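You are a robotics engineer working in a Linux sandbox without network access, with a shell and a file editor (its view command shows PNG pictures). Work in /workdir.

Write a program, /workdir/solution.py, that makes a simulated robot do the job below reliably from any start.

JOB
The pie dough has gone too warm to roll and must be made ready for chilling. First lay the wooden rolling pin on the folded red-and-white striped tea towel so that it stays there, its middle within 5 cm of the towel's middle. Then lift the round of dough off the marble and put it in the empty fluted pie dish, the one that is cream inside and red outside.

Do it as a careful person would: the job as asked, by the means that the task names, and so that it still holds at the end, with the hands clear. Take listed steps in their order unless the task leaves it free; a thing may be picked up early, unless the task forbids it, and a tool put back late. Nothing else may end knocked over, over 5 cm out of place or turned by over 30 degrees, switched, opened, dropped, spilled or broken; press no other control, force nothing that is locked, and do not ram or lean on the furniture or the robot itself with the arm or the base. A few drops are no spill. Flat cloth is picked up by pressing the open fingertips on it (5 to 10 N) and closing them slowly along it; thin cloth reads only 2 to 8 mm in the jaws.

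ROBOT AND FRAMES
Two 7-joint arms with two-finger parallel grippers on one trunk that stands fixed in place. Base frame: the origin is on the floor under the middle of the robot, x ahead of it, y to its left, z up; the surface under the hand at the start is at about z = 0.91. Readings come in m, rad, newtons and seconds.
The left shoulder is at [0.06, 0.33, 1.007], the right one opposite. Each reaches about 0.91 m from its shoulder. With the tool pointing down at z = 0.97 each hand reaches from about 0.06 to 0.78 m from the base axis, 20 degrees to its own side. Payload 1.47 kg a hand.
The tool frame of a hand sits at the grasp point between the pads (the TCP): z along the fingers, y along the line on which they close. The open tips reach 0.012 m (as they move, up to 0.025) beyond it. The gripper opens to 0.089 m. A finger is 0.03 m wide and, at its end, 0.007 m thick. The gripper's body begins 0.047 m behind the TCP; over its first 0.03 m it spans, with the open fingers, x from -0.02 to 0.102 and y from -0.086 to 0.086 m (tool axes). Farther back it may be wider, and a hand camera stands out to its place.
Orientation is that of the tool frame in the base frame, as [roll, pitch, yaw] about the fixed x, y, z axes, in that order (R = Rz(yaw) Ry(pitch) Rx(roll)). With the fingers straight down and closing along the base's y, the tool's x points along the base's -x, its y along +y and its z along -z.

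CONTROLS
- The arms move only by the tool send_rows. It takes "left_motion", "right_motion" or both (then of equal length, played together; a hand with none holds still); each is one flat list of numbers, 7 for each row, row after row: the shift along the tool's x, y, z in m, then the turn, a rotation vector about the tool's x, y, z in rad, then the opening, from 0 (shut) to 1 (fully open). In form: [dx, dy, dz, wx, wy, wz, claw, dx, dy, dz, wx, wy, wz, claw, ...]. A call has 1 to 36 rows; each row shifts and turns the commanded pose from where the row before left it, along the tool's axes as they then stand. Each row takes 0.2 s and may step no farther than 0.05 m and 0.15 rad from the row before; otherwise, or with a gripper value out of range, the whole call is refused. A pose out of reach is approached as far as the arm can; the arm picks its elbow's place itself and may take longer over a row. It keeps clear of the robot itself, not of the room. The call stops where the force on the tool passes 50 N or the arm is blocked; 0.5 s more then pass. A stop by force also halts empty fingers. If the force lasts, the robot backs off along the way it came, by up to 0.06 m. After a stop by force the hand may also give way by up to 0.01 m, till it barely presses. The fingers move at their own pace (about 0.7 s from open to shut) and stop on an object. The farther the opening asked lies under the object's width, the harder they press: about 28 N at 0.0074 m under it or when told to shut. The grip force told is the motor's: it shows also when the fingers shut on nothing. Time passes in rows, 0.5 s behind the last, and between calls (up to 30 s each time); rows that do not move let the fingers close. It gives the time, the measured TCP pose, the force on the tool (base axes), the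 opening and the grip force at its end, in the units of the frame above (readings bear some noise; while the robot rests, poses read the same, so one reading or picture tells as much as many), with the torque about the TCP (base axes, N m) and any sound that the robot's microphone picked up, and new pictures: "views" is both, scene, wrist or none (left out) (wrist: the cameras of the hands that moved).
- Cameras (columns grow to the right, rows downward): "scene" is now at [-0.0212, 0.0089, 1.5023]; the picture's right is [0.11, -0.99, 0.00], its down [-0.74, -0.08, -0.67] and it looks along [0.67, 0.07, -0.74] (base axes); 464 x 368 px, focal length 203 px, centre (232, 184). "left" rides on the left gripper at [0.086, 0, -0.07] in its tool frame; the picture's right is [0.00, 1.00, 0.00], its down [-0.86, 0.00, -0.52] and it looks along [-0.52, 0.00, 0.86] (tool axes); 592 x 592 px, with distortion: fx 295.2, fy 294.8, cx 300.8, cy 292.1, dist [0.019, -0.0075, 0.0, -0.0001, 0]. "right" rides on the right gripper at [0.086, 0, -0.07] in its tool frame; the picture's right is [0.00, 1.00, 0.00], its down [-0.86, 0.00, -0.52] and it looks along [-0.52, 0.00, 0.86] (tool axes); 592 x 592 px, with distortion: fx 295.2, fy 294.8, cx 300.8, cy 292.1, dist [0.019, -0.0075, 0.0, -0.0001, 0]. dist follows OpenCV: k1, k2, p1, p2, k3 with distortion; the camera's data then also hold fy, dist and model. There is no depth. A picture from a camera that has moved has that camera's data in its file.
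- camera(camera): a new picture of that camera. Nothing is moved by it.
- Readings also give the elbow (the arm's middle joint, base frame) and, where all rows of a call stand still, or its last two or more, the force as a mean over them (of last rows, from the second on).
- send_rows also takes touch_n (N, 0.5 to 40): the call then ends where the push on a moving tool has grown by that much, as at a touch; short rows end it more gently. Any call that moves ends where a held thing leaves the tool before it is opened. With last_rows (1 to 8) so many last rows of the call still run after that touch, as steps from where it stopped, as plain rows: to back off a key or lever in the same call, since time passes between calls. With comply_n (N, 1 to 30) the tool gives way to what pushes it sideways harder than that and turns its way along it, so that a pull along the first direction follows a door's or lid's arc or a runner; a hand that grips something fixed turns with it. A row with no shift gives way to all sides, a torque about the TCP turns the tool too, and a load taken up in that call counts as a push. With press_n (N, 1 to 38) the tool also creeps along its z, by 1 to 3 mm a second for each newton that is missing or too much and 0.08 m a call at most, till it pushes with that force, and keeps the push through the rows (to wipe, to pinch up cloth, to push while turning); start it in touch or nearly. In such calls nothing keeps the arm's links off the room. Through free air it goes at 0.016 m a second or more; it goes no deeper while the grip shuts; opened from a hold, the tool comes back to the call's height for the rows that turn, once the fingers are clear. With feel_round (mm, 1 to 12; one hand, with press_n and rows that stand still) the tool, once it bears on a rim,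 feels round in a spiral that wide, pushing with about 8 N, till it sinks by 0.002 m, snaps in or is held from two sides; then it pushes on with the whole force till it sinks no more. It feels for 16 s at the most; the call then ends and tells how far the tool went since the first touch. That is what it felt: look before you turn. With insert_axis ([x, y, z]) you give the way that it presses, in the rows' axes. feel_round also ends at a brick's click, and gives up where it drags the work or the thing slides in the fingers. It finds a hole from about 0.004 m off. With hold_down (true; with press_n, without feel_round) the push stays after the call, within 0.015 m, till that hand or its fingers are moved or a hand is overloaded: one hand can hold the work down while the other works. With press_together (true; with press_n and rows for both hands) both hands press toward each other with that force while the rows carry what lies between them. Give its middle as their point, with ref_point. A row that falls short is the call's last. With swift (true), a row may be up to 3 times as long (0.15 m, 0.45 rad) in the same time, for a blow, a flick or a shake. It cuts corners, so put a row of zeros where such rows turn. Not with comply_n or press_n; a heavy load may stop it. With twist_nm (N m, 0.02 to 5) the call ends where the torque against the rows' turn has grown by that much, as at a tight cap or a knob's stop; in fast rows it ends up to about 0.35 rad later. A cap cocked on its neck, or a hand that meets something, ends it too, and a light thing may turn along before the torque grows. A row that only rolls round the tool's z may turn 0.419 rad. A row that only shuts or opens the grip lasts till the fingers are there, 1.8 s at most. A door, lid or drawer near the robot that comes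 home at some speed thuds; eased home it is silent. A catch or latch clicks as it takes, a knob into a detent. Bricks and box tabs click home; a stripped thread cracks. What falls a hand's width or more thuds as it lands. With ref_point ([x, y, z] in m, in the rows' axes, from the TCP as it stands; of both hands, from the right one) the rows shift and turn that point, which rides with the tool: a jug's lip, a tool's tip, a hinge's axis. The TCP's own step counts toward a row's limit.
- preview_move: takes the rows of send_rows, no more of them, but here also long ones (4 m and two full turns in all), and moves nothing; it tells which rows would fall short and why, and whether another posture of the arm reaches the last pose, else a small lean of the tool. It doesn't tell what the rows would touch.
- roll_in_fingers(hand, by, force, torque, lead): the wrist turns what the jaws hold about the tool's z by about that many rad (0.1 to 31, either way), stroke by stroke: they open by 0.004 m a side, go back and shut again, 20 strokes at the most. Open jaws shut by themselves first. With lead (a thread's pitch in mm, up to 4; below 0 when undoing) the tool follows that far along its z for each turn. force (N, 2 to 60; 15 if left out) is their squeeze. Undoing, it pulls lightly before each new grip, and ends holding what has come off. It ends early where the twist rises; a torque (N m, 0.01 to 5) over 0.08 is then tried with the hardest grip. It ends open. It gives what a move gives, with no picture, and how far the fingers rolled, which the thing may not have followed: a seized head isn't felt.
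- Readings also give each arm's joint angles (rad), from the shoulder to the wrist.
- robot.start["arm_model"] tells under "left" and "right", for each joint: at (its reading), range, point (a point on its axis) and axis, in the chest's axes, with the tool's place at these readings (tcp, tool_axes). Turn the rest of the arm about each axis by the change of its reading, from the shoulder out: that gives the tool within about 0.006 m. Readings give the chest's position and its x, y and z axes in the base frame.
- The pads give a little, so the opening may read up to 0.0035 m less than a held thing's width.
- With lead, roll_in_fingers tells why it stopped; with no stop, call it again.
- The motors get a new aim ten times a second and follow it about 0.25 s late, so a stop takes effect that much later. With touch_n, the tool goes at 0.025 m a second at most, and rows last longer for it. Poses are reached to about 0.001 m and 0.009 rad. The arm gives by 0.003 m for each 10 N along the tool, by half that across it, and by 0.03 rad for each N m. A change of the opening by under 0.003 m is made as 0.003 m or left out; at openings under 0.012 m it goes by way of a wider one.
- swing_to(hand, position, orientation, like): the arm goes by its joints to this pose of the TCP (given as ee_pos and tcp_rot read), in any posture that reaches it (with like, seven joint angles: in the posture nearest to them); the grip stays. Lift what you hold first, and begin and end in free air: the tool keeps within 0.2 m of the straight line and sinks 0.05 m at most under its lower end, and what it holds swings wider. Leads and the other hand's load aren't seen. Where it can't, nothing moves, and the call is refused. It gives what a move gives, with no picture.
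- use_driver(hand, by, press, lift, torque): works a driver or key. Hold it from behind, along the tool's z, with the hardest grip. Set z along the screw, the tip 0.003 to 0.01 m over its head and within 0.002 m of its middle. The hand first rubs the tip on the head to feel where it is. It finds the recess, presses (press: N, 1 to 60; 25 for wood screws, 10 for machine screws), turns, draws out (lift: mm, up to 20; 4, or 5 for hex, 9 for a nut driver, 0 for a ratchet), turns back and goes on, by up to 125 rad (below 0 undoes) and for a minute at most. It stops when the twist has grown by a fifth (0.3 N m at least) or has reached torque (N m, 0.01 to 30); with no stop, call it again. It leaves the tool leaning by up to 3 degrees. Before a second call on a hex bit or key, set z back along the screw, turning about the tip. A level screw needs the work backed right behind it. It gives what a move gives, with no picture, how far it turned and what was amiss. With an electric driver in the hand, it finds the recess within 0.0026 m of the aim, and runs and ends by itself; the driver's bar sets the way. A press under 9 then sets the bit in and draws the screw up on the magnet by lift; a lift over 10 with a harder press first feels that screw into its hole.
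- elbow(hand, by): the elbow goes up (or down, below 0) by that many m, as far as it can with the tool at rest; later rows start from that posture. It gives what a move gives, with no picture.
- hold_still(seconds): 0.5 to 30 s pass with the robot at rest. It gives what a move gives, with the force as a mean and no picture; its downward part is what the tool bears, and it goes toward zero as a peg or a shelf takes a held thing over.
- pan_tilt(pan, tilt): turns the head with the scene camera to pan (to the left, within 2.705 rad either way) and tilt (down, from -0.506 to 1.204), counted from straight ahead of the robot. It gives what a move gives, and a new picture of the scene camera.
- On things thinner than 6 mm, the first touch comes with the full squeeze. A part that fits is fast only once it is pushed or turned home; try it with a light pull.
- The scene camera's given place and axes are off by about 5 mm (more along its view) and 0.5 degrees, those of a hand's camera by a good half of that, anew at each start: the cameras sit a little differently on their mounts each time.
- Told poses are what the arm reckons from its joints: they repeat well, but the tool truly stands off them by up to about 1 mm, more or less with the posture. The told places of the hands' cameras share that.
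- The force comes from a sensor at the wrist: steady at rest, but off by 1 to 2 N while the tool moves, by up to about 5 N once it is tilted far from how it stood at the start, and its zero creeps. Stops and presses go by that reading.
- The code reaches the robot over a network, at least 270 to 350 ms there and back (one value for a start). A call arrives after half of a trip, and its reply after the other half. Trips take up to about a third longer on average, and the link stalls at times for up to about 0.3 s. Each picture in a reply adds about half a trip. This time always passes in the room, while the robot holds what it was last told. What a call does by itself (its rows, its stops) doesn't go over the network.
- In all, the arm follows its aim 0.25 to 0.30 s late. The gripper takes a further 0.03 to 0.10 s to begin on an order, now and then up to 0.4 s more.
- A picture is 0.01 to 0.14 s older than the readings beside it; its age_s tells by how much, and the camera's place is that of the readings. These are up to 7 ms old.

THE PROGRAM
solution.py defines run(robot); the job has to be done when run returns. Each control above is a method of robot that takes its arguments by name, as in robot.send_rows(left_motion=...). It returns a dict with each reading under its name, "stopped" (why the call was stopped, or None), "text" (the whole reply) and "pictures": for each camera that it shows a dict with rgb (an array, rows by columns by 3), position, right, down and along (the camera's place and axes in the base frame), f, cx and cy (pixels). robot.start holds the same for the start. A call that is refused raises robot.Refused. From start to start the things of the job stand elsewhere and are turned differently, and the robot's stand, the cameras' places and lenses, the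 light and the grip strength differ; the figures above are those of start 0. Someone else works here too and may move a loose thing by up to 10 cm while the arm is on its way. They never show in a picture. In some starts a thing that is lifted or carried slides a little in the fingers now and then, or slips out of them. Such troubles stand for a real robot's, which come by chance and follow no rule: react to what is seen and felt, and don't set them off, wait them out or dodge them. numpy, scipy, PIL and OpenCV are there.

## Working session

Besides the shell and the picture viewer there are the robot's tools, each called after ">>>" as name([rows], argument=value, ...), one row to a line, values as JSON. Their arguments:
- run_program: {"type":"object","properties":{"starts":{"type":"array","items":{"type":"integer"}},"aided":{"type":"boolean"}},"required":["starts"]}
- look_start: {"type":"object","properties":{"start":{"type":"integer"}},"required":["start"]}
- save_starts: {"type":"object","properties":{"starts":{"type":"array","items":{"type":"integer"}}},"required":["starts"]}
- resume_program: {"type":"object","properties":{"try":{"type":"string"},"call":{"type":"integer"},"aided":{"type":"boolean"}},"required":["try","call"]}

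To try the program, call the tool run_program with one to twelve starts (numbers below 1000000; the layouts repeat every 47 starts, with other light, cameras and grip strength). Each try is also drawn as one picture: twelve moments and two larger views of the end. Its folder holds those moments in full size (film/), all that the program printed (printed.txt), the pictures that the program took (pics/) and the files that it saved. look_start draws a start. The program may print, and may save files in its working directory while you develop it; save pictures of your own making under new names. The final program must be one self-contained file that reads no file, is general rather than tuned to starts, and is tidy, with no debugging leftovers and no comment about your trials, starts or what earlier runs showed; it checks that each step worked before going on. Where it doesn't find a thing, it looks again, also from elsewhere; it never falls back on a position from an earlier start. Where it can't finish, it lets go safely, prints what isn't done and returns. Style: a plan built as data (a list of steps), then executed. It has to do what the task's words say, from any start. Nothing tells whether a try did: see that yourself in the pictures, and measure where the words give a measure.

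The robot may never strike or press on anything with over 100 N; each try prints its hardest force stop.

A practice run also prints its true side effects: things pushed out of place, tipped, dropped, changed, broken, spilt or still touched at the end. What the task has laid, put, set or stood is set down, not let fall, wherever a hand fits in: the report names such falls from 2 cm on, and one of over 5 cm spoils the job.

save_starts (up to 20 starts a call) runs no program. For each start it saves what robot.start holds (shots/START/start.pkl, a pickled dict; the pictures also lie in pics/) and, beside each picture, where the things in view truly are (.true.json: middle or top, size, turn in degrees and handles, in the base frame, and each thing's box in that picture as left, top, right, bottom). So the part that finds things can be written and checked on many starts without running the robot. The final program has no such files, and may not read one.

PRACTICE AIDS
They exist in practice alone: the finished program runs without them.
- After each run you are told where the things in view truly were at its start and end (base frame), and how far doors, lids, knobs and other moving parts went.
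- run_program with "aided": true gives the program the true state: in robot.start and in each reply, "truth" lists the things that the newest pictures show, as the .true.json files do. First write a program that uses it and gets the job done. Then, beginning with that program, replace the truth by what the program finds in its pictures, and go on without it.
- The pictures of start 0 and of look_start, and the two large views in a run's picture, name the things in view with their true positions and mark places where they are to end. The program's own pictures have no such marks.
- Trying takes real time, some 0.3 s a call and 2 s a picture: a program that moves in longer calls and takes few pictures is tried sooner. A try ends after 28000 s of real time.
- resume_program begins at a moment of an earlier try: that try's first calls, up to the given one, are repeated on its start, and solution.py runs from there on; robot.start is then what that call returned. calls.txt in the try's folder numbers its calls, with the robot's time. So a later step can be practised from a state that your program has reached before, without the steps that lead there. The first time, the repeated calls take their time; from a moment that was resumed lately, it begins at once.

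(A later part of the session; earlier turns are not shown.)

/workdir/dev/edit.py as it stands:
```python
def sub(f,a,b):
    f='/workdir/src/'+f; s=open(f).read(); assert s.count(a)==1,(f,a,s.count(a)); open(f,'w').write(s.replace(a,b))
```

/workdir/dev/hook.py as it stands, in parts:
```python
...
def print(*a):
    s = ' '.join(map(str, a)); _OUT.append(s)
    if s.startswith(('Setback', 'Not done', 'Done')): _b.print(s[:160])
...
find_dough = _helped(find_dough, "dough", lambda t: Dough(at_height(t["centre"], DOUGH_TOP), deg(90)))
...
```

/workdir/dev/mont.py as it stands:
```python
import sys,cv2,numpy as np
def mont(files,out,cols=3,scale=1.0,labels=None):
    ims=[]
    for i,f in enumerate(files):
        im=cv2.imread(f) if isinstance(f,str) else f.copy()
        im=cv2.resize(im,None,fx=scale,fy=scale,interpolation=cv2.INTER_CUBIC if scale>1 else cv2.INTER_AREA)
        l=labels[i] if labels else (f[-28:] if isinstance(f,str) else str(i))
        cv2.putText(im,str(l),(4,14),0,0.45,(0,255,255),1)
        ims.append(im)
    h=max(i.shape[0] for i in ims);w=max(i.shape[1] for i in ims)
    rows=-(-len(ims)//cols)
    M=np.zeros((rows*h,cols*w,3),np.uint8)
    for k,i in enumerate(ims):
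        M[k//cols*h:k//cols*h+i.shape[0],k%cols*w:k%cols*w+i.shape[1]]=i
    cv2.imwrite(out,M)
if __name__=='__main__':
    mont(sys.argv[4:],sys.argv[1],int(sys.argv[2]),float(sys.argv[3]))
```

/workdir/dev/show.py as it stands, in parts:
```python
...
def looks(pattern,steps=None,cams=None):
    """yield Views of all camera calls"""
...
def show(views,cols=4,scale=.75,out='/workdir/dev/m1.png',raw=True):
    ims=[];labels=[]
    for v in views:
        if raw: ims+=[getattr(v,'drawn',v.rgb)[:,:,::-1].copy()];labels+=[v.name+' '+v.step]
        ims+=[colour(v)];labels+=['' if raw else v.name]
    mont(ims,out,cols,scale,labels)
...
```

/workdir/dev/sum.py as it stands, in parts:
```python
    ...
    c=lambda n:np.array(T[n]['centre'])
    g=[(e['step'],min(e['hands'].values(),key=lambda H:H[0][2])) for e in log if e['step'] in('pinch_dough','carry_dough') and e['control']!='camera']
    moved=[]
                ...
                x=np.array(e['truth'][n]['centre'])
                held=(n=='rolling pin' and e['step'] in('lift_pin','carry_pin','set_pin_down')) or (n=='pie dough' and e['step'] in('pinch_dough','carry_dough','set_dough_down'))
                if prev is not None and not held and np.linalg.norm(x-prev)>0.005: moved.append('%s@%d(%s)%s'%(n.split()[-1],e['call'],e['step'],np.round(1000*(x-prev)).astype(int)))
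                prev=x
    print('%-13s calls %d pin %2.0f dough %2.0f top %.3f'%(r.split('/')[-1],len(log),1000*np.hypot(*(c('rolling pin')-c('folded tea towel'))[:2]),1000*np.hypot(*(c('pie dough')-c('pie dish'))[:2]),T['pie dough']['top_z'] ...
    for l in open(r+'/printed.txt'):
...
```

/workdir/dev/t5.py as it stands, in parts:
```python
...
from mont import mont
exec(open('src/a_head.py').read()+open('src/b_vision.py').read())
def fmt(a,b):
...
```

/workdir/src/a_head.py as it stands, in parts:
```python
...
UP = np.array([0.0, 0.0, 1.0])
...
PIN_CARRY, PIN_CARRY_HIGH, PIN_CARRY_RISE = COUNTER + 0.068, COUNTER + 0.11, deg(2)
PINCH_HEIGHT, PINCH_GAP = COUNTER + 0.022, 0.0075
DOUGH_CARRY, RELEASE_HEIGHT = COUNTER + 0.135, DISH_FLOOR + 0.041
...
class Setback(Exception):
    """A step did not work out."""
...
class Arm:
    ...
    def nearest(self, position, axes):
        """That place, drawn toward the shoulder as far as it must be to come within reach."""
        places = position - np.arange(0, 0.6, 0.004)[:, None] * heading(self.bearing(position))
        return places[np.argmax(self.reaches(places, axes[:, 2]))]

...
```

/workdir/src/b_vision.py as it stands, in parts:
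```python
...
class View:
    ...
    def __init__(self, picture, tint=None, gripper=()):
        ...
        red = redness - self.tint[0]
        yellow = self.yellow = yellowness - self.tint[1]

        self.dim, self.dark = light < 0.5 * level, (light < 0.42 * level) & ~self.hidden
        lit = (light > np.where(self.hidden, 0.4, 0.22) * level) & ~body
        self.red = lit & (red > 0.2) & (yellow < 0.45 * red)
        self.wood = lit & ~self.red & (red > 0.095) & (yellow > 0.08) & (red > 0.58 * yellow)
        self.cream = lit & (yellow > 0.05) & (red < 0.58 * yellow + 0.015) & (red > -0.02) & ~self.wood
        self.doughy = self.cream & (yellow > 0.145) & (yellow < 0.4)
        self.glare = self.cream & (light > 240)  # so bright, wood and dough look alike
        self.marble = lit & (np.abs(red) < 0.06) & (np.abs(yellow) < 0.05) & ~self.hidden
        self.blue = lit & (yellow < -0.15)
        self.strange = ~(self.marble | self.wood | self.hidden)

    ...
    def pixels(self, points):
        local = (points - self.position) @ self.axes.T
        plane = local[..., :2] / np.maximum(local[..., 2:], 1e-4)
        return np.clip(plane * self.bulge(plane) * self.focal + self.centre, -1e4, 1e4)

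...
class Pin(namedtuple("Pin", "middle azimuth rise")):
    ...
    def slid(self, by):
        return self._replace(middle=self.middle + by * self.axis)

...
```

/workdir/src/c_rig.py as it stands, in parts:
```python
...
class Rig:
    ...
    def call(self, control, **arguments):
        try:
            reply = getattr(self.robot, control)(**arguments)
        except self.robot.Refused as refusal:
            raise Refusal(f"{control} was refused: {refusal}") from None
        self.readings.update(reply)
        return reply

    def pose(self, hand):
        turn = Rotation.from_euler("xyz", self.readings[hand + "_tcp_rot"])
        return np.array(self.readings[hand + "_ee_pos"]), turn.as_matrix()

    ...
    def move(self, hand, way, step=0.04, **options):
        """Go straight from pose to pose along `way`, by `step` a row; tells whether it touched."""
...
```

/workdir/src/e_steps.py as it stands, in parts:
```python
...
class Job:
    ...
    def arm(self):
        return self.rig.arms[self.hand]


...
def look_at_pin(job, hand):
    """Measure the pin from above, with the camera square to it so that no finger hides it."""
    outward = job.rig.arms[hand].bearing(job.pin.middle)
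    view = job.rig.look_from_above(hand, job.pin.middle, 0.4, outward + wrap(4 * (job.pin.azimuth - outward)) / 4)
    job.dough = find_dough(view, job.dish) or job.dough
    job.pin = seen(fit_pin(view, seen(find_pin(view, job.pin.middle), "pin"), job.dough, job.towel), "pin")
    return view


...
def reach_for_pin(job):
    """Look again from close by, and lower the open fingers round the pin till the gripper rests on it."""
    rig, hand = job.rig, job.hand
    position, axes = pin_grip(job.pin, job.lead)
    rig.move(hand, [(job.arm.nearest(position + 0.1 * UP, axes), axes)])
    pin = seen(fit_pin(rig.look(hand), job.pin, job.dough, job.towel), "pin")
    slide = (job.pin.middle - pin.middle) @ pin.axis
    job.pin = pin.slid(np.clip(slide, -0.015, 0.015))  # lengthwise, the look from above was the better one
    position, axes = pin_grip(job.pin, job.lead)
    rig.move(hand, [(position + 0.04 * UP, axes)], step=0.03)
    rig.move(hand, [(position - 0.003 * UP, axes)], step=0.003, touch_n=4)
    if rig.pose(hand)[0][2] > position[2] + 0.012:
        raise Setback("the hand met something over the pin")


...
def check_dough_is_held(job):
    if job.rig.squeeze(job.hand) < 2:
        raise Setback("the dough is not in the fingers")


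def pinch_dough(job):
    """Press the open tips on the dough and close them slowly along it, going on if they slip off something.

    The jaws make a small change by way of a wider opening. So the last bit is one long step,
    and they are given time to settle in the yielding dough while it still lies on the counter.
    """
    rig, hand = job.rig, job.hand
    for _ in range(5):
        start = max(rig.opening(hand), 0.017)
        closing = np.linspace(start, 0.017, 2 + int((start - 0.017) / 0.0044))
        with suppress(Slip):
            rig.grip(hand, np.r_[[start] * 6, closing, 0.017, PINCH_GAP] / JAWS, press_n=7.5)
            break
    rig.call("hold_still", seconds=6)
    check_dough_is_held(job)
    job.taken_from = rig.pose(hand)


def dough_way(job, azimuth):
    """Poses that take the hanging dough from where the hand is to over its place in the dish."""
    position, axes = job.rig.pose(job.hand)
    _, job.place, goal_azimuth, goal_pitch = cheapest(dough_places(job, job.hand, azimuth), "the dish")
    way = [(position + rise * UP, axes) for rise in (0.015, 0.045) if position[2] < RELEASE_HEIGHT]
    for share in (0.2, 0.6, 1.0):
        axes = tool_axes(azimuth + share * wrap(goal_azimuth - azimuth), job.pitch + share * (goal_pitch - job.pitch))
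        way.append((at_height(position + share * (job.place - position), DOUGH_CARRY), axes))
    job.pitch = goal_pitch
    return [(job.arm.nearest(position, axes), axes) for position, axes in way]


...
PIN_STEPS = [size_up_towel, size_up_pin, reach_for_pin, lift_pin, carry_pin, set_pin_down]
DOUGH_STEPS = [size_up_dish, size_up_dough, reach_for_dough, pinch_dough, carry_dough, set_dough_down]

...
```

```bash
cd /workdir && ls runs/030_start3; for s in 3 5 7; do grep "^carry_dough\|^set_dough" runs/030_start$s/debug.txt | sed -E 's/pin \[.*\| towel \[[^]]*\] \| //' | cut -c1-120; done; ls runs | tr '\n' ' '; echo; for r in runs/00* runs/01[0-6]*; do f=$r/debug.txt; [ -f $f ] || f=$r/printed.txt; echo -n "$(basename $r): "; grep -oE "w ?0\.0[012][0-9]+ g ?[0-9.]+" $f | head -6 | tr '\n' '|'; echo; done | grep '|' | cut -c1-140
```

```text
calls.txt
debug.txt
film
film.png
log.json
pics
printed.txt
solution.py
carry_dough@38 [0.1s] dough [  71 -391] az93 ([0.539, 0.315, 0.998] top 1.049) | dish [-5  3] | pitch 0
set_dough_down@41 [0.1s] dough [-4  2] az93 ([0.544, 0.314, 0.928] top 0.969) | dish [-5  3] | pitch 0
carry_dough@39 [0.1s] dough [ 108 -362] az95 ([0.458, 0.133, 0.994] top 1.049) | dish [ 2 -3] | pitch 0
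set_dough_down@42 [0.0s] dough [3 4] az95 ([0.457, 0.13, 0.928] top 0.971) | dish [ 2 -3] | pitch 0
carry_dough@38 [0.1s] dough [ 144 -422] az95 ([0.514, 0.341, 0.998] top 1.058) | dish [-3 -2] | pitch 0
set_dough_down@41 [0.0s] dough [-1 -4] az95 ([0.517, 0.342, 0.928] top 0.979) | dish [-3 -2] | pitch 0
003_start15 004_start15 005_start15 006_start15 007_start15 008_start15 009_start15 010_start15 011_start15 012_start0 012_start1 012_start15 013_start15 014_start0 014_start1 014_start16 014_start18 014_start24 014_start4 015_start0 016_start0 017_start2 017_start3 017_start5 017_start6 017_start7 017_start8 018_start7 019_start7 020_start7 021_start7 022_start7 023_start10 023_start11 023_start12 023_start13 023_start14 023_start17 024_start19 024_start20 024_start21 024_start22 024_start23 025_start15 025_start20 025_start23 025_start25 025_start26 025_start27 026_start23 027_start23 028_start23 029_start23 030_start3 030_start5 030_start6 030_start7 
007_start15: w 0.0268 g 5.3|w 0.0172 g 7.6|w 0.0156 g 3.9|w 0.0152 g 3.2|w 0.0152 g 2.0|w 0.0116 g 2.8|
008_start15: w 0.0175 g 9.1|w 0.0148 g 1.5|w 0.0144 g 0.0|
009_start15: w 0.0123 g 13.4|w 0.0096 g 5.3|w 0.0092 g 5.3|w 0.0092 g 4.4|w 0.0092 g 4.7|
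010_start15: w 0.0112 g 8.9|w 0.0081 g 0.0|w 0.0081 g 0.1|w 0.0081 g 0.1|w 0.0081 g 0.1|
011_start15: w 0.0127 g 12.1|w 0.0108 g 6.7|w 0.0104 g 5.8|w 0.0196 g 0.2|w 0.0196 g 0.1|w 0.0192 g 0.0|
012_start15: w0.0000 g22.1|w0.0000 g22.0|w0.0000 g21.6|w0.0000 g22.2|w0.0000 g22.2|w0.0000 g22.4|
014_start0: w0.0126 g14.9|w0.0104 g6.3|w0.0100 g5.8|
014_start1: w0.0129 g13.2|w0.0105 g7.3|w0.0101 g6.1|w0.0101 g5.8|
014_start16: w0.0099 g12.2|w0.0084 g8.4|
014_start18: w0.0123 g11.7|w0.0101 g5.9|w0.0097 g5.4|
014_start24: w0.0112 g11.3|w0.0101 g7.0|w0.0097 g6.3|
014_start4: w0.0120 g12.7|w0.0104 g6.2|w0.0104 g5.9|
015_start0: w0.0100 g5.9|w0.0100 g6.3|
016_start0: w0.0107 g9.9|w0.0096 g3.6|w0.0096 g3.5|
```

```bash
cd /workdir/dev && python3 - <<'E'
from show import *
vs=[v for v in looks('030_start6') if v.call==10 or 74<v.call<80]
for v in vs:
    d=find_dough(v,v.C.get('dish')); print(v.name,v.cam,d)
    v.drawn=v.rgb.copy()
    if d: cv2.circle(v.drawn,tuple(v.pixels(d.middle).astype(int).tolist()),25,(255,0,255),2)
show(vs[:2],4,0.75)
E
```

```text
030_6@10 right Dough(middle=array([ 0.96869075, -0.51090785,  0.928     ]), azimuth=np.float64(1.4889205531870833))
030_6@77 right Dough(middle=array([ 0.9812169, -0.511376 ,  0.928    ]), azimuth=np.float64(1.4226002362014798))
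```

View /workdir/dev/m1.png

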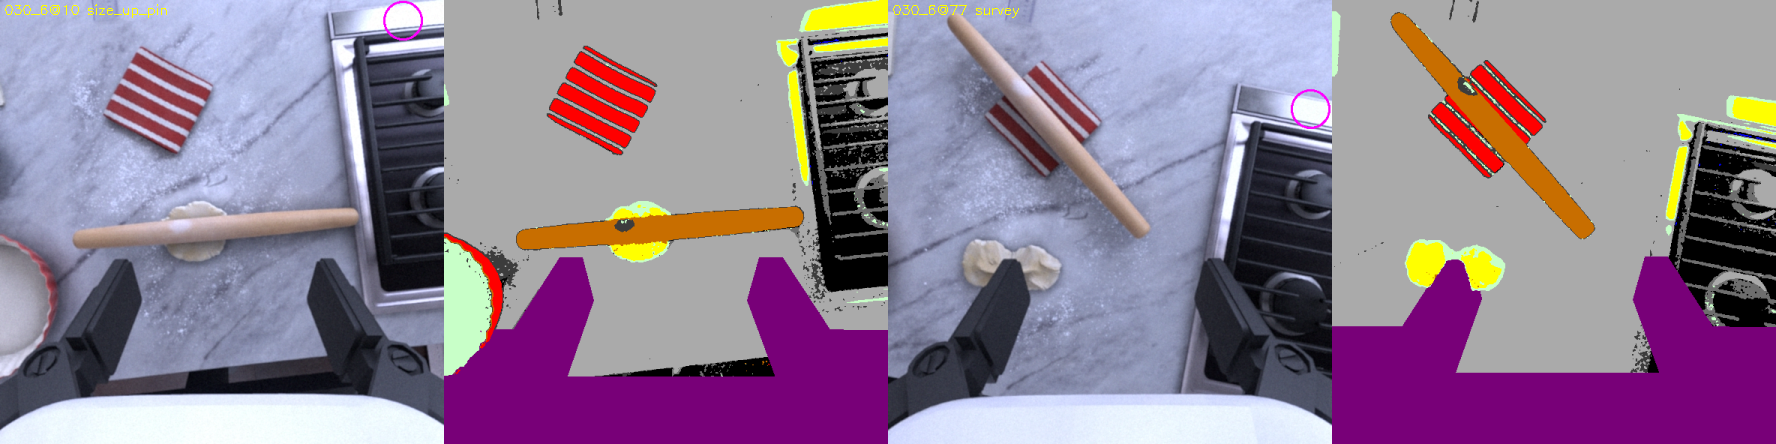

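```bash
cd /workdir && for r in 003 004 005 006 010 013; do echo == $r; grep -n "press_n" runs/${r}_start15/solution.py | tail -2 | cut -c1-190; tail -9 runs/${r}_start15/printed.txt | cut -c1-170; done; cd dev; python3 - <<'E'
from show import *
for v in looks('030_start6'):
    if v.call in(10,77):
        m=v.doughy.copy(); m[:,:400]=0; a=v.rgb[m].astype(int); print(v.tint.round(3),np.percentile(a,[5,25,50,75],axis=0).tolist())
        m=v.doughy.copy(); m[:,400:]=0; a=v.rgb[m].astype(int); print(np.percentile(a,[50,99],axis=0).tolist())
E
```

```text
== 003
    err [-0.0003 -0.0001 -0.0002] 0.0
{'name': 'rolling pin', 'centre': [0.564, -0.131, 0.942], 'size': [0.5, 0.041, 0.041], 'yaw': -92.0, 'tilt': 4, 'foot_top_z': [0.905, 0.979]}
t 35.4 right p [0.5616, -0.0795, 1.1186] r [-3.138, -0.004, -0.004] F [0.6, 0.0, -0.1] M [0.0, 0.07, -0.01] w 0.0888 g 0.0 q [2.887, -1.065, -1.185, 1.08, -1.248, 2.112, 
    err [-0.0004 -0.0005  0.0006] 0.007
t 37.1 right p [0.5614, -0.0786, 0.9979] r [-3.142, 0.002, 0.009] F [0.0, -0.5, -0.1] M [0.07, 0.0, 0.01] w 0.0888 g 0.0 q [2.71, -1.299, -1.215, 1.475, -1.312, 1.939, 1.
    err [-0.0006  0.0004 -0.0001] 0.009
t 38.7 right p [0.5218, -0.0794, 0.958] r [-3.142, 0.001, -0.002] F [0.0, -0.4, -0.4] M [0.06, 0.01, 0.01] w 0.0888 g 0.1 q [2.599, -1.365, -1.227, 1.723, -1.304, 1.871, 
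    err [-0.0002 -0.0004 -0.    ] 0.002
{'name': 'rolling pin', 'centre': [0.563, -0.131, 0.942], 'size': [0.5, 0.041, 0.041], 'yaw': -92.0, 'tilt': 4, 'foot_top_z': [0.905, 0.978]} {'name': 'pie dough', 'centr
== 004
    err [-0.0004 -0.      0.0002] 0.0
{'name': 'rolling pin', 'centre': [0.808, -0.074, 0.947], 'size': [0.5, 0.041, 0.041], 'yaw': -135.0, 'tilt': 5, 'foot_top_z': [0.925, 0.97]}
t 32.1 right p [0.5616, -0.0806, 1.1172] r [-3.142, -0.005, 0.0] F [0.2, -0.3, 0.0] M [0.04, 0.02, -0.01] w 0.0888 g 0.0 q [0.665, 0.342, -0.278, 1.18, 0.091, 1.627, 0.40
    err [-0.0004 -0.0006 -0.0008] 0.005
t 33.9 right p [0.5621, -0.0793, 0.9998] r [-3.138, 0.004, 0.001] F [-0.1, -0.3, 0.3] M [0.03, -0.01, 0.0] w 0.0888 g 0.7 q [0.675, 0.304, -0.255, 1.569, 0.084, 1.281, 0.
    err [0.0001 0.0007 0.0018] 0.005
t 35.4 right p [0.5619, -0.0807, 0.9566] r [3.136, 0.0, 0.002] F [0.3, -0.3, -0.1] M [0.05, 0.03, -0.01] w 0.0888 g 0.1 q [0.726, 0.326, -0.307, 1.669, 0.101, 1.166, 0.39
    err [-0.0001 -0.0007 -0.0014] 0.006
{'name': 'rolling pin', 'centre': [0.808, -0.074, 0.947], 'size': [0.5, 0.041, 0.041], 'yaw': -135.0, 'tilt': 5, 'foot_top_z': [0.925, 0.97]} {'name': 'pie dough', 'centr
== 005
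92:    rep=b.send(h,[[0]*6+[1.]]*10,press_n=5,views='both')
95:        b.grip(h,c,n=4,press_n=5,views='both')
t 52.0 right p [0.5633, -0.0793, 0.9402] r [3.14, -0.009, 1.574] F [-0.3, 0.1, 5.9] M [0.01, 0.03, -0.01] w 0.0497 g 4.2 q [0.525, 0.326, -0.077, 1.702, 0.035, 1.11, -1.1
{'name': 'pie dough', 'centre': [0.563, -0.079, 0.918], 'corners': [[0.607, -0.04, 0.915], [0.546, -0.012, 0.918], [0.515, -0.12, 0.918], [0.588, -0.148, 0.916]], 'top_z'
t 54.1 right p [0.5631, -0.0794, 0.9414] r [3.135, -0.007, 1.576] F [0.0, 0.2, 6.0] M [0.01, 0.01, 0.0] w 0.0364 g 4.0 q [0.527, 0.321, -0.077, 1.705, 0.03, 1.107, -1.134
{'name': 'pie dough', 'centre': [0.563, -0.079, 0.919], 'corners': [[0.601, -0.136, 0.915], [0.592, -0.011, 0.921], [0.521, -0.032, 0.918], [0.536, -0.143, 0.915]], 'top_
t 56.4 right p [0.5626, -0.0796, 0.9806] r [-3.142, -0.005, 1.576] F [0.2, -0.5, 0.2] M [0.07, 0.01, -0.01] w 0.0348 g 0.0 q [0.522, 0.3, -0.072, 1.621, 0.028, 1.218, -1.
    err [-0.0005 -0.0002 -0.0108] 0.007
{'name': 'pie dough', 'centre': [0.562, -0.079, 0.919], 'corners': [[0.601, -0.135, 0.915], [0.591, -0.01, 0.915], [0.52, -0.031, 0.917], [0.536, -0.143, 0.915]], 'top_z'
t 59.5 right p [0.5626, -0.0797, 0.9808] r [-3.14, -0.005, 1.576] F [0.2, -0.4, -0.1] M [0.05, 0.02, 0.0] w 0.0348 g 0.1 q [0.522, 0.3, -0.072, 1.618, 0.028, 1.222, -1.13
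{'name': 'pie dough', 'centre': [0.562, -0.079, 0.919], 'corners': [[0.601, -0.135, 0.915], [0.591, -0.01, 0.915], [0.52, -0.031, 0.917], [0.536, -0.143, 0.915]], 'top_z'
== 006
t 58.5 right p [0.5623, -0.0795, 0.996] r [3.135, -0.002, 1.573] F [0.1, -0.4, -0.1] M [0.06, 0.03, -0.01] w 0.0504 g 0.0 q [0.52, 0.29, -0.066, 1.592, 0.017, 1.253, -1.1
    err [-0.0002 -0.0001  0.0003] 0.004
     dough [0.56, -0.081, 0.918] 0.935 [[0.633, -0.078, 0.917], [0.575, -0.007, 0.914], [0.48, -0.07, 0.916], [0.562, -0.155, 0.916]]
t 61.5 right p [0.5624, -0.0796, 0.9958] r [3.135, 0.0, 1.573] F [0.1, -0.4, -0.2] M [0.05, 0.02, -0.01] w 0.0504 g 0.2 q [0.52, 0.29, -0.066, 1.592, 0.017, 1.255, -1.122
     dough [0.56, -0.081, 0.918] 0.935 [[0.633, -0.078, 0.917], [0.575, -0.007, 0.914], [0.48, -0.07, 0.916], [0.562, -0.155, 0.916]]
t 64.9 right p [0.5624, -0.0796, 0.9958] r [3.135, 0.0, 1.573] F [0.2, -0.4, -0.1] M [0.06, 0.03, -0.01] w 0.0504 g 0.1 q [0.52, 0.29, -0.066, 1.592, 0.017, 1.255, -1.122
     dough [0.56, -0.081, 0.918] 0.935 [[0.633, -0.078, 0.917], [0.575, -0.007, 0.914], [0.48, -0.07, 0.916], [0.562, -0.155, 0.916]]
t 68.2 right p [0.5624, -0.0796, 0.9958] r [3.135, 0.0, 1.573] F [0.1, -0.4, -0.2] M [0.05, 0.01, -0.01] w 0.0504 g 0.1 q [0.52, 0.29, -0.066, 1.592, 0.017, 1.255, -1.122
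     dough [0.56, -0.081, 0.918] 0.935 [[0.633, -0.078, 0.917], [0.575, -0.007, 0.914], [0.48, -0.07, 0.916], [0.562, -0.155, 0.916]]
== 010
94:    rep=b.send(h,[[0]*6+[.62]]*10,press_n=9)
95:    b.grip(h,.09,n=14,press_n=9,views='wrist');dough(b)
     dough [0.472, 0.313, 0.939] 0.987 [[0.518, 0.26, 0.932], [0.491, 0.368, 0.924], [0.426, 0.365, 0.945], [0.463, 0.248, 0.928]]
t 58.2 right p [0.4851, 0.299, 0.9588] r [3.14, -0.391, 0.963] F [-0.7, -1.1, 4.6] M [0.04, 0.02, 0.03] w 0.0081 g 0.1 q [0.972, 0.784, 0.012, 1.065, -0.021, 0.902, 0.026
    err [0.0001 0.     0.0038] 0.008
     dough [0.475, 0.316, 0.931] 0.967 [[0.526, 0.266, 0.928], [0.482, 0.38, 0.923], [0.426, 0.369, 0.941], [0.466, 0.248, 0.927]]
t 60.4 right p [0.4846, 0.2985, 0.9552] r [3.14, -0.386, 0.961] F [0.2, -0.3, 1.2] M [0.06, 0.03, 0.01] w 0.0445 g 0.0 q [0.972, 0.789, 0.012, 1.065, -0.021, 0.904, 0.026
     dough [0.474, 0.318, 0.929] 0.963 [[0.537, 0.272, 0.931], [0.483, 0.382, 0.92], [0.421, 0.371, 0.933], [0.472, 0.245, 0.922]]
t 62.5 right p [0.4633, 0.2679, 1.0467] r [3.14, -0.384, 0.962] F [0.3, -0.1, -0.6] M [0.04, 0.03, 0.01] w 0.0449 g 0.1 q [0.967, 0.599, 0.021, 1.117, -0.024, 1.044, 0.02
    err [ 0.0004  0.0002 -0.0011] 0.002
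     dough [0.474, 0.317, 0.93] 0.963 [[0.536, 0.272, 0.932], [0.484, 0.381, 0.92], [0.422, 0.371, 0.934], [0.467, 0.248, 0.926]]
== 013
864:    job.rig.grip(job.hand, [1.0] * 6 + [*np.linspace(1, PINCH_CLAW, 20)], press_n=7.5)
   19 t 41.9 send_ r p[ 0.563 -0.171  1.068] F[ 0.2 -0.4 -4.1] w0.0412 g27.5 e1.29 q[-0.2  0.1  0.2  1.9  0.9  1.3 -1.9] 
52
      pin [0.564, -0.133, 1.061] -92.0 2 [1.03, 1.092] rise~2.3
   20 t 43.2 send_ r p[ 0.563 -0.171  1.067] F[ 0.2 -0.4 -4.4] w0.0412 g27.4 e1.29 q[-0.2  0.1  0.2  1.9  1.   1.4 -1.9] 
56
      pin [0.564, -0.132, 1.064] -91.0 7 [1.013, 1.114] rise~6.8
   21 t 44.7 send_ r p[ 0.563 -0.172  1.066] F[ 0.1 -0.3 -4. ] w0.0412 g27.4 e1.29 q[-0.2  0.1  0.1  1.9  1.1  1.4 -2. ] 
60
      pin [0.565, -0.133, 1.065] -92.0 10 [0.999, 1.13] rise~10.3
[-0.036 -0.187] [[244.0, 249.0, 251.0], [252.0, 253.0, 254.0], [254.0, 255.0, 255.0], [255.0, 255.0, 255.0]]
[[136.0, 129.0, 128.0], [209.0999999999999, 201.04999999999995, 208.0]]
[-0.038 -0.187] [[240.35000000000002, 249.0, 251.0], [246.0, 253.0, 254.0], [248.0, 255.0, 255.0], [250.0, 255.0, 255.0]]
[[166.0, 159.0, 157.0], [201.0, 195.0, 201.0]]
```

```bash
cd /workdir && tail -22 runs/022_start7/solution.py | cut -c1-200; for s in 3 5 6 7; do grep -B2 "^lift_pin" runs/030_start$s/debug.txt | head -2 | grep -oE "w0[0-9.]+ g[0-9.]+" | tr '\n' ' '; echo; done; for r in runs/014_start* runs/023_start* runs/025_start*; do echo -n "$(basename $r) "; grep -B1 "^lift_pin" $r/debug.txt 2>/dev/null| grep -oE "w0[0-9.]+ g[0-9.]+" | head -1; done | tr '\n' '|'
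```

```text
        open("debug.txt", "w").write("\n".join(_OUT) + "\n"); _OUT.clear()
        _json.dump(_LOG, open("log.json", "w"), default=lambda o: np.asarray(o).tolist())

_MODEL={'arm_model': {'left': {'at': [0.8231, -0.34226, -0.0747, 1.47428, -0.0281, 2.00748, -2.40175], 'range': [[-3.05433, 3.05433], [-2.02458, 2.05949], [-3.05433, 3.05433], [-0.05236, 3.15905], [-3
def _d(tag):
    t=_T['pie dough'];_OUT[-1]=_OUT[-1][:75]+' %s %s %s'%(t['centre'],t['top_z'],np.array(t['corners'])[:,2].min())
def run(robot):
    for k,v in _MODEL.items(): robot.start.setdefault(k,v)
    _note(robot.start);job=Job(robot);rig=job.rig;h='left';W=0.062
    try:
        rig.grip(h,np.r_[[W]*6,np.linspace(W,0.014,12),0.007,0.0]/JAWS,press_n=7.5);_d(0)
        p,ax=rig.pose(h);D=np.array([0.519,0.34,0])
        rig.move(h,[(p+.015*UP,ax),(p+.045*UP,ax)]);_d(0)
        for k in range(1,4):
            rig.move(h,[(at_height(p+k/3*(D-p),1.045),ax)]);_d(0)
        for k in range(3):
            rig.call('hold_still',seconds=3);rig.move(h,[(at_height(D,1.045),ax)]);_d(0)
        rig.look(h)
        rig.move(h,[(at_height(D,0.98),ax),(at_height(D,0.954),ax)],step=0.015);_d('low')
        rig.open(h,0.5,rows=3);_d(0);rig.withdraw(h);rig.open(h);rig.look_from_above(h,at_height(D,0.92),0.3);_d('end')
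    except Setback as e: print(e)
    _b.print('\n'.join(x[:120] for x in _OUT))
w0.0412 g27.7 w0.0412 g27.3 
w0.0411 g26.8 w0.0411 g27.1 
w0.0408 g27.1 w0.0408 g27.2 
w0.0411 g27.1 w0.0411 g27.2 
014_start0 w0.0411 g27.7|014_start1 w0.0413 g25.5|014_start16 w0.0412 g27.2|014_start18 w0.0412 g23.9|014_start24 w0.0412 g27.0|014_start4 w0.0412 g25.1|023_start10 w0.0413 g27.8|023_start11 w0.0412 g27.7|023_start12 w0.0410 g27.1|023_start13 w0.0412 g20.5|023_start14 w0.0412 g22.3|023_start17 w0.0412 g27.4|025_start15 w0.0412 g27.3|025_start20 w0.0413 g26.7|025_start23 w0.0412 g27.9|025_start25 w0.0412 g23.9|025_start26 w0.0413 g27.3|025_start27 w0.0411 g27.4|
```

```bash
cd /workdir/dev && python3 - <<'E'
from edit import sub
sub('b_vision.py','''        self.doughy = self.cream & (yellow > 0.145) & (yellow < 0.4)
''','''        self.doughy = self.cream & (yellow > 0.145) & (yellow < 0.4) & (rgb[..., 2] < 240)
''')
sub('e_steps.py','''    job.dough = find_dough(view, job.dish) or job.dough
''','''    job.dough = find_dough(view, job.dish, job.pin.middle) or job.dough
''')
sub('e_steps.py','''    job.pin = pin.slid(np.clip(slide, -0.015, 0.015))  # lengthwise, the look from above was the better one
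''','''    if abs(slide) > 0.05:
        raise Setback("the pin is not where it was")
    job.pin = pin.slid(slide)  # lengthwise, the look from above was the better one
''')
sub('a_head.py','COUNTER + 0.022, 0.0075','COUNTER + 0.022, 0.004')
sub('e_steps.py','''    rig.call("hold_still", seconds=6)
    check_dough_is_held(job)
    job.taken_from = rig.pose(hand)
''','''    rig.call("hold_still", seconds=2)
    check_dough_is_held(job)
    job.taken_from = rig.pose(hand)


def lift_dough(job):
    """Peel the dough off slowly, and see that it holds while it is still just over where it lay."""
    position, axes = job.rig.pose(job.hand)
    job.rig.move(job.hand, [(job.arm.nearest(position + 0.05 * UP, axes), axes)], step=0.007)
    check_dough_is_held(job)
''')
sub('e_steps.py','''    way = [(position + rise * UP, axes) for rise in (0.015, 0.045) if position[2] < RELEASE_HEIGHT]
''','''    way = []
''')
sub('e_steps.py','pinch_dough, carry_dough,','pinch_dough, lift_dough, carry_dough,')
E
cd .. ; sed -i "s/('pinch_dough','carry_dough')/('pinch_dough','lift_dough','carry_dough','set_dough_down')/; s/('pinch_dough','carry_dough','set_dough_down')/('pinch_dough','lift_dough','carry_dough','set_dough_down')/" dev/sum.py; sed -i "s/for s,H in g)/for s,H in g if H[2]<0.08)/" dev/sum.py; dev/build.sh; cd dev; python3 t8.py '023*,030*,shots' 2>&1 | tail -30 | cut -c1-220
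```

```text
1094 solution.py
dough_is_in_dish dish  n  9 mean [-1.  0.] max [5. 4.] score 0.68..0.73 
dough_is_in_dish dough n  9 mean [-3.  1.] max [8. 6.] score 0.79..0.93 
pin_is_laid az,rise    n 19 mean [0. 0.] max [0.5 0. ] score 0.00..0.00 
pin_is_laid pin        n 19 mean [1. 1.] max [6. 6.] score 0.77..0.84 
pin_is_laid towel      n 19 mean [-2.  2.] max [6. 8.] score 0.76..0.84 
reach_for_dough dough  n 12 mean [-0. -1.] max [4. 5.] score 0.93..0.96 
reach_for_pin az,rise  n 10 mean [1. 4.] max [0.9 4. ] score 0.00..0.00 
reach_for_pin pin      n 10 mean [-1.  4.] max [ 3. 11.] score 0.00..0.00 023_11@12[ -2 -14](0.00) 023_14@12[  2 -13](0.00)
scene0 dish            n 20 mean [7. 5.] max [18. 14.] score 0.87..0.95 
scene0 dough           n 20 mean [-33.   5.] max [42. 14.] score 0.49..0.63 
scene0 pin             n 20 mean [5. 5.] max [15. 12.] score 0.89..0.93 
scene0 towel           n 20 mean [-11.   3.] max [31. 12.] score 0.71..0.88 
scene1 dish            n 11 mean [6. 4.] max [18. 14.] score 0.88..0.96 
scene1 dough           n 11 mean [ 1. -1.] max [16. 10.] score 0.95..0.98 
scene1 pin             n 11 mean [19. -1.] max [34.  7.] score 0.87..0.90 
scene1 towel           n 11 mean [-13.   2.] max [26. 12.] score 0.33..0.44 
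scene2 dish            n  9 mean [9. 7.] max [18. 14.] score 0.54..0.65 
scene2 dough           n  9 mean [10.  8.] max [24. 16.] score 0.85..0.97 
scene2 pin             n  9 mean [20.  1.] max [34.  7.] score 0.87..0.90 
scene2 towel           n  9 mean [-12.   4.] max [26. 13.] score 0.34..0.45 
sceneS dish            n 29 mean [6. 4.] max [28. 16.] score 0.78..0.94 s11-(0.36)
sceneS dough           n 29 mean [-33.   4.] max [46. 16.] score 0.39..0.63 
sceneS pin             n 29 mean [5. 5.] max [20. 20.] score 0.75..0.93 
sceneS towel           n 29 mean [-12.   3.] max [34. 18.] score 0.28..0.80 s4-(0.08) s28-(0.00)
size_up_dish           n 13 mean [-2.  1.] max [5. 4.] score 0.92..0.99 
size_up_dough dough    n 12 mean [-1.  1.] max [4. 4.] score 0.95..0.97 
size_up_pin az,rise    n 10 mean [0. 4.] max [0.7 3.8] score 0.00..0.00 
size_up_pin dough      n 10 mean [ 0. -0.] max [3. 5.] score 0.59..0.61 
size_up_pin pin        n 10 mean [0. 1.] max [3. 4.] score 0.94..0.96 
size_up_towel          n 10 mean [-1.  2.] max [3. 5.] score 0.84..0.86 
```

>>> run_program(starts=[28,29,53,70,59,64,68,74], aided=true)

```text
start 28: the program ran to its end; ended at 107 s after 49 calls; force stops 0; side effects: none; picture: runs/031_start28/film.png
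truly, at the start (base frame, m): rolling pin middle [0.614, -0.131, 0.942], turned -92.0 degrees; folded tea towel middle [0.857, -0.223, 0.918], turned -124.0 degrees; pie dough middle [0.612, -0.079, 0.918]; pie dish middle [0.483, 0.317, 0.932], turned -84.0 degrees
truly, at the end (base frame, m): rolling pin middle [0.854, -0.221, 0.947], turned -156.0 degrees; folded tea towel middle [0.857, -0.223, 0.918], turned -124.0 degrees; pie dough middle [0.483, 0.32, 0.929]; pie dish middle [0.483, 0.317, 0.932], turned -84.0 degrees; front left hob knob middle [0.488, -0.628, 0.924], turned to 0.0 degrees (shut 0.0, open 180.0); pastry strip middle [0.436, 0.696, 0.916]; pastry strip middle [0.483, 0.696, 0.916]; back left hob knob middle [0.488, -0.718, 0.924], turned to 0.0 degrees (shut 0.0, open 180.0); pastry strip middle [0.527, 0.699, 0.916]; oven mode dial middle [0.324, -0.562, 0.817], turned to 0.0 degrees (shut 0.0, open 270.0)
truly, parts that move: front left hob knob turns from 0 (shut) to 180 (open) degrees: 0 at the start, 0 to 0 on the way, 0 at the end; back left hob knob turns from 0 (shut) to 180 (open) degrees: 0 at the start, 0 to 0 on the way, 0 at the end; oven mode dial turns from 0 (shut) to 270 (open) degrees: 0 at the start, 0 to 0 on the way, 0 at the end; baking unit top drawer slides from 0 (shut) to 420 (open) mm: 0 at the start, 0 to 0 on the way, 0 at the end
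Done.

start 29: the program ran to its end; ended at 113 s after 51 calls; force stops 0; side effects: none; picture: runs/031_start29/film.png
truly, at the start (base frame, m): rolling pin middle [0.614, -0.231, 0.942], turned -92.0 degrees; folded tea towel middle [0.885, -0.186, 0.918], turned -8.0 degrees; pie dough middle [0.612, -0.179, 0.918]; pie dish middle [0.533, 0.202, 0.932], turned -168.0 degrees
truly, at the end (base frame, m): rolling pin middle [0.879, -0.185, 0.947], turned -126.0 degrees; folded tea towel middle [0.886, -0.186, 0.918], turned -8.0 degrees; pie dough middle [0.524, 0.198, 0.929]; pie dish middle [0.533, 0.202, 0.932], turned -168.0 degrees; pastry strip middle [0.436, 0.596, 0.916]; pastry strip middle [0.483, 0.596, 0.916]; pastry strip middle [0.527, 0.599, 0.916]; front left hob knob middle [0.488, -0.728, 0.924], turned to 0.0 degrees (shut 0.0, open 180.0); pastry strip middle [0.576, 0.596, 0.916]; oven mode dial middle [0.324, -0.662, 0.817], turned to 0.0 degrees (shut 0.0, open 270.0)
truly, parts that move: front left hob knob turns from 0 (shut) to 180 (open) degrees: 0 at the start, 0 to 0 on the way, 0 at the end; oven mode dial turns from 0 (shut) to 270 (open) degrees: 0 at the start, 0 to 0 on the way, 0 at the end; baking unit top drawer slides from 0 (shut) to 420 (open) mm: 0 at the start, 0 to 0 on the way, 0 at the end; baking unit middle drawer slides from 0 (shut) to 420 (open) mm: 0 at the start, 0 to 0 on the way, 0 at the end
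Done.

start 53: the program ran to its end; ended at 110 s after 49 calls; force stops 0; side effects: none; picture: runs/031_start53/film.png
truly, at the start (base frame, m): rolling pin middle [0.614, -0.131, 0.942], turned -92.0 degrees; folded tea towel middle [0.872, -0.036, 0.918], turned 145.0 degrees; pie dough middle [0.612, -0.079, 0.918]; pie dish middle [0.525, 0.298, 0.932], turned -163.0 degrees
truly, at the end (base frame, m): rolling pin middle [0.87, -0.032, 0.947], turned -127.0 degrees; folded tea towel middle [0.872, -0.036, 0.918], turned 145.0 degrees; pie dough middle [0.526, 0.3, 0.93]; pie dish middle [0.525, 0.298, 0.932], turned -163.0 degrees; front left hob knob middle [0.488, -0.628, 0.924], turned to 0.0 degrees (shut 0.0, open 180.0); pastry strip middle [0.436, 0.696, 0.916]; pastry strip middle [0.483, 0.696, 0.916]; back left hob knob middle [0.488, -0.718, 0.924], turned to 0.0 degrees (shut 0.0, open 180.0); pastry strip middle [0.527, 0.699, 0.916]; oven mode dial middle [0.324, -0.562, 0.817], turned to 0.0 degrees (shut 0.0, open 270.0)
truly, parts that move: front left hob knob turns from 0 (shut) to 180 (open) degrees: 0 at the start, 0 to 0 on the way, 0 at the end; oven mode dial turns from 0 (shut) to 270 (open) degrees: 0 at the start, 0 to 0 on the way, 0 at the end; back left hob knob turns from 0 (shut) to 180 (open) degrees: 0 at the start, 0 to 0 on the way, 0 at the end; baking unit top drawer slides from 0 (shut) to 420 (open) mm: 0 at the start, 0 to 0 on the way, 0 at the end
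Done.

start 70: the program ran to its end; ended at 119 s after 51 calls; force stops 0; side effects: none; picture: runs/031_start70/film.png
truly, at the start (base frame, m): rolling pin middle [0.664, -0.131, 0.942], turned -92.0 degrees; folded tea towel middle [0.882, -0.086, 0.918], turned 96.0 degrees; pie dough middle [0.662, -0.079, 0.918]; pie dish middle [0.501, 0.287, 0.932], turned 94.0 degrees; front left hob knob middle [0.538, -0.628, 0.924], turned to 0.0 degrees (shut 0.0, open 180.0); back left hob knob middle [0.538, -0.718, 0.924], turned to 0.0 degrees (shut 0.0, open 180.0); oven mode dial middle [0.374, -0.562, 0.817], turned to 0.0 degrees (shut 0.0, open 270.0); back right hob knob middle [0.538, -0.808, 0.924], turned to 0.0 degrees (shut 0.0, open 180.0); front right hob knob middle [0.538, -0.898, 0.924], turned to 0.0 degrees (shut 0.0, open 180.0)
truly, at the end (base frame, m): rolling pin middle [0.88, -0.084, 0.947], turned -126.0 degrees; folded tea towel middle [0.883, -0.086, 0.918], turned 96.0 degrees; pie dough middle [0.497, 0.287, 0.93]; pie dish middle [0.501, 0.287, 0.932], turned 94.0 degrees; pastry strip middle [0.486, 0.696, 0.916]; front left hob knob middle [0.538, -0.628, 0.924], turned to 0.0 degrees (shut 0.0, open 180.0); pastry strip middle [0.533, 0.696, 0.916]; back left hob knob middle [0.538, -0.718, 0.924], turned to 0.0 degrees (shut 0.0, open 180.0); oven mode dial middle [0.374, -0.562, 0.817], turned to 0.0 degrees (shut 0.0, open 270.0)
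truly, parts that move: front left hob knob turns from 0 (shut) to 180 (open) degrees: 0 at the start, 0 to 0 on the way, 0 at the end; back left hob knob turns from 0 (shut) to 180 (open) degrees: 0 at the start, 0 to 0 on the way, 0 at the end; oven mode dial turns from 0 (shut) to 270 (open) degrees: 0 at the start, 0 to 0 on the way, 0 at the end; back right hob knob turns from 0 (shut) to 180 (open) degrees: 0 at the start, 0 to 0 on the way, 0 at the end; front right hob knob turns from 0 (shut) to 180 (open) degrees: 0 at the start, 0 to 0 on the way, 0 at the end; baking unit top drawer slides from 0 (shut) to 420 (open) mm: 0 at the start, 0 to 0 on the way, 0 at the end; baking unit middle drawer slides from 0 (shut) to 420 (open) mm: 0 at the start, 0 to 0 on the way, 0 at the end
Done.

start 59: the program ran to its end; ended at 196 s after 90 calls; force stops 0; side effects: none; picture: runs/031_start59/film.png
truly, at the start (base frame, m): rolling pin middle [0.614, -0.181, 0.942], turned -91.0 degrees; folded tea towel middle [0.848, -0.321, 0.918], turned -18.0 degrees; pie dough middle [0.612, -0.129, 0.918]; pie dish middle [0.471, 0.336, 0.932], turned 90.0 degrees
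truly, at the end (base frame, m): rolling pin middle [0.608, -0.184, 0.94], turned -93.0 degrees; folded tea towel middle [0.848, -0.321, 0.918], turned -18.0 degrees; pie dough middle [0.611, -0.129, 0.918]; pie dish middle [0.471, 0.336, 0.932], turned 90.0 degrees; pastry strip middle [0.436, 0.646, 0.916]; pastry strip middle [0.483, 0.646, 0.916]; front left hob knob middle [0.488, -0.678, 0.924], turned to 0.0 degrees (shut 0.0, open 180.0); pastry strip middle [0.527, 0.649, 0.916]; back left hob knob middle [0.488, -0.768, 0.924], turned to 0.0 degrees (shut 0.0, open 180.0); oven mode dial middle [0.324, -0.612, 0.817], turned to 0.0 degrees (shut 0.0, open 270.0); pastry strip middle [0.576, 0.646, 0.916]
truly, parts that move: front left hob knob turns from 0 (shut) to 180 (open) degrees: 0 at the start, 0 to 0 on the way, 0 at the end; oven mode dial turns from 0 (shut) to 270 (open) degrees: 0 at the start, 0 to 0 on the way, 0 at the end; back left hob knob turns from 0 (shut) to 180 (open) degrees: 0 at the start, 0 to 0 on the way, 0 at the end; baking unit top drawer slides from 0 (shut) to 420 (open) mm: 0 at the start, 0 to 0 on the way, 0 at the end
Setback while trying to lay the rolling pin on the tea towel: the pin met something over the towel.
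Setback while trying to lay the rolling pin on the tea towel: the pin met something over the towel.
Setback while trying to lay the rolling pin on the tea towel: the pin met something over the towel.
Setback while trying to lay the rolling pin on the tea towel: the pin met something over the towel.
Not done: lay the rolling pin on the tea towel; put the dough in the pie dish; make sure that the pin has stayed on the towel.

start 64: the program ran to its end; ended at 81 s after 39 calls; force stops 0; side effects: none; picture: runs/031_start64/film.png
truly, at the start (base frame, m): rolling pin middle [0.614, -0.181, 0.942], turned -92.0 degrees; folded tea towel middle [0.867, -0.025, 0.918], turned 122.0 degrees; pie dough middle [0.612, -0.129, 0.918]; pie dish middle [0.493, 0.282, 0.932], turned -78.0 degrees; front left hob knob middle [0.488, -0.678, 0.924], turned to 0.0 degrees (shut 0.0, open 180.0); back left hob knob middle [0.488, -0.768, 0.924], turned to 0.0 degrees (shut 0.0, open 180.0); oven mode dial middle [0.324, -0.612, 0.817], turned to 0.0 degrees (shut 0.0, open 270.0); back right hob knob middle [0.488, -0.858, 0.924], turned to 0.0 degrees (shut 0.0, open 180.0)
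truly, at the end (base frame, m): rolling pin middle [0.867, -0.025, 0.947], turned -51.0 degrees; folded tea towel middle [0.868, -0.026, 0.918], turned 122.0 degrees; pie dough middle [0.612, -0.13, 0.918]; pie dish middle [0.493, 0.282, 0.932], turned -78.0 degrees; pastry strip middle [0.436, 0.646, 0.916]; pastry strip middle [0.483, 0.646, 0.916]; front left hob knob middle [0.488, -0.678, 0.924], turned to 0.0 degrees (shut 0.0, open 180.0); pastry strip middle [0.527, 0.649, 0.916]; back left hob knob middle [0.488, -0.768, 0.924], turned to 0.0 degrees (shut 0.0, open 180.0); oven mode dial middle [0.324, -0.612, 0.817], turned to 0.0 degrees (shut 0.0, open 270.0); pastry strip middle [0.576, 0.646, 0.916]
truly, parts that move: front left hob knob turns from 0 (shut) to 180 (open) degrees: 0 at the start, 0 to 0 on the way, 0 at the end; back left hob knob turns from 0 (shut) to 180 (open) degrees: 0 at the start, 0 to 0 on the way, 0 at the end; oven mode dial turns from 0 (shut) to 270 (open) degrees: 0 at the start, 0 to 0 on the way, 0 at the end; back right hob knob turns from 0 (shut) to 180 (open) degrees: 0 at the start, 0 to 0 on the way, 0 at the end; baking unit top drawer slides from 0 (shut) to 420 (open) mm: 0 at the start, 0 to 0 on the way, 0 at the end
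Setback while trying to lay the rolling pin on the tea towel: the pin is not where it was.
Setback while trying to lay the rolling pin on the tea towel: the pin is not where it was.
Setback while trying to lay the rolling pin on the tea towel: the pin is not where it was.
Setback while trying to lay the rolling pin on the tea towel: the pin is not where it was.
Not done: lay the rolling pin on the tea towel; put the dough in the pie dish; make sure that the pin has stayed on the towel.

start 68: the program ran to its end; ended at 117 s after 51 calls; force stops 0; side effects: none; picture: runs/031_start68/film.png
truly, at the start (base frame, m): rolling pin middle [0.614, -0.331, 0.942], turned -92.0 degrees; folded tea towel middle [0.908, -0.196, 0.918], turned -13.0 degrees; pie dough middle [0.612, -0.279, 0.918]; pie dish middle [0.475, 0.153, 0.932], turned -97.0 degrees
truly, at the end (base frame, m): rolling pin middle [0.904, -0.193, 0.947], turned -137.0 degrees; folded tea towel middle [0.907, -0.196, 0.918], turned -13.0 degrees; pie dough middle [0.469, 0.145, 0.93]; pie dish middle [0.475, 0.153, 0.932], turned -97.0 degrees; pastry strip middle [0.436, 0.496, 0.916]; pastry strip middle [0.483, 0.496, 0.916]; pastry strip middle [0.527, 0.499, 0.916]; pastry strip middle [0.576, 0.496, 0.916]
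truly, parts that move: baking unit top drawer slides from 0 (shut) to 420 (open) mm: 0 at the start, 0 to 0 on the way, 0 at the end
Done.

start 74: the program ran to its end; ended at 106 s after 49 calls; force stops 0; side effects: none; picture: runs/031_start74/film.png
truly, at the start (base frame, m): rolling pin middle [0.564, -0.081, 0.942], turned -91.0 degrees; folded tea towel middle [0.822, -0.085, 0.918], turned 18.0 degrees; pie dough middle [0.562, -0.029, 0.918]; pie dish middle [0.501, 0.32, 0.932], turned -85.0 degrees
truly, at the end (base frame, m): rolling pin middle [0.825, -0.083, 0.947], turned -127.0 degrees; folded tea towel middle [0.822, -0.085, 0.918], turned 18.0 degrees; pie dough middle [0.502, 0.322, 0.929]; pie dish middle [0.501, 0.32, 0.932], turned -85.0 degrees; front left hob knob middle [0.438, -0.578, 0.924], turned to 0.0 degrees (shut 0.0, open 180.0); back left hob knob middle [0.438, -0.668, 0.924], turned to 0.0 degrees (shut 0.0, open 180.0); pastry strip middle [0.386, 0.746, 0.916]; pastry strip middle [0.433, 0.746, 0.916]; back right hob knob middle [0.438, -0.758, 0.924], turned to 0.0 degrees (shut 0.0, open 180.0); pastry strip middle [0.477, 0.749, 0.916]; oven mode dial middle [0.274, -0.512, 0.817], turned to 0.0 degrees (shut 0.0, open 270.0); pastry strip middle [0.526, 0.746, 0.916]
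truly, parts that move: front left hob knob turns from 0 (shut) to 180 (open) degrees: 0 at the start, 0 to 0 on the way, 0 at the end; back left hob knob turns from 0 (shut) to 180 (open) degrees: 0 at the start, 0 to 0 on the way, 0 at the end; back right hob knob turns from 0 (shut) to 180 (open) degrees: 0 at the start, 0 to 0 on the way, 0 at the end; oven mode dial turns from 0 (shut) to 270 (open) degrees: 0 at the start, 0 to 0 on the way, 0 at the end; baking unit top drawer slides from 0 (shut) to 420 (open) mm: 0 at the start, 0 to 0 on the way, 0 at the end
Done.
```

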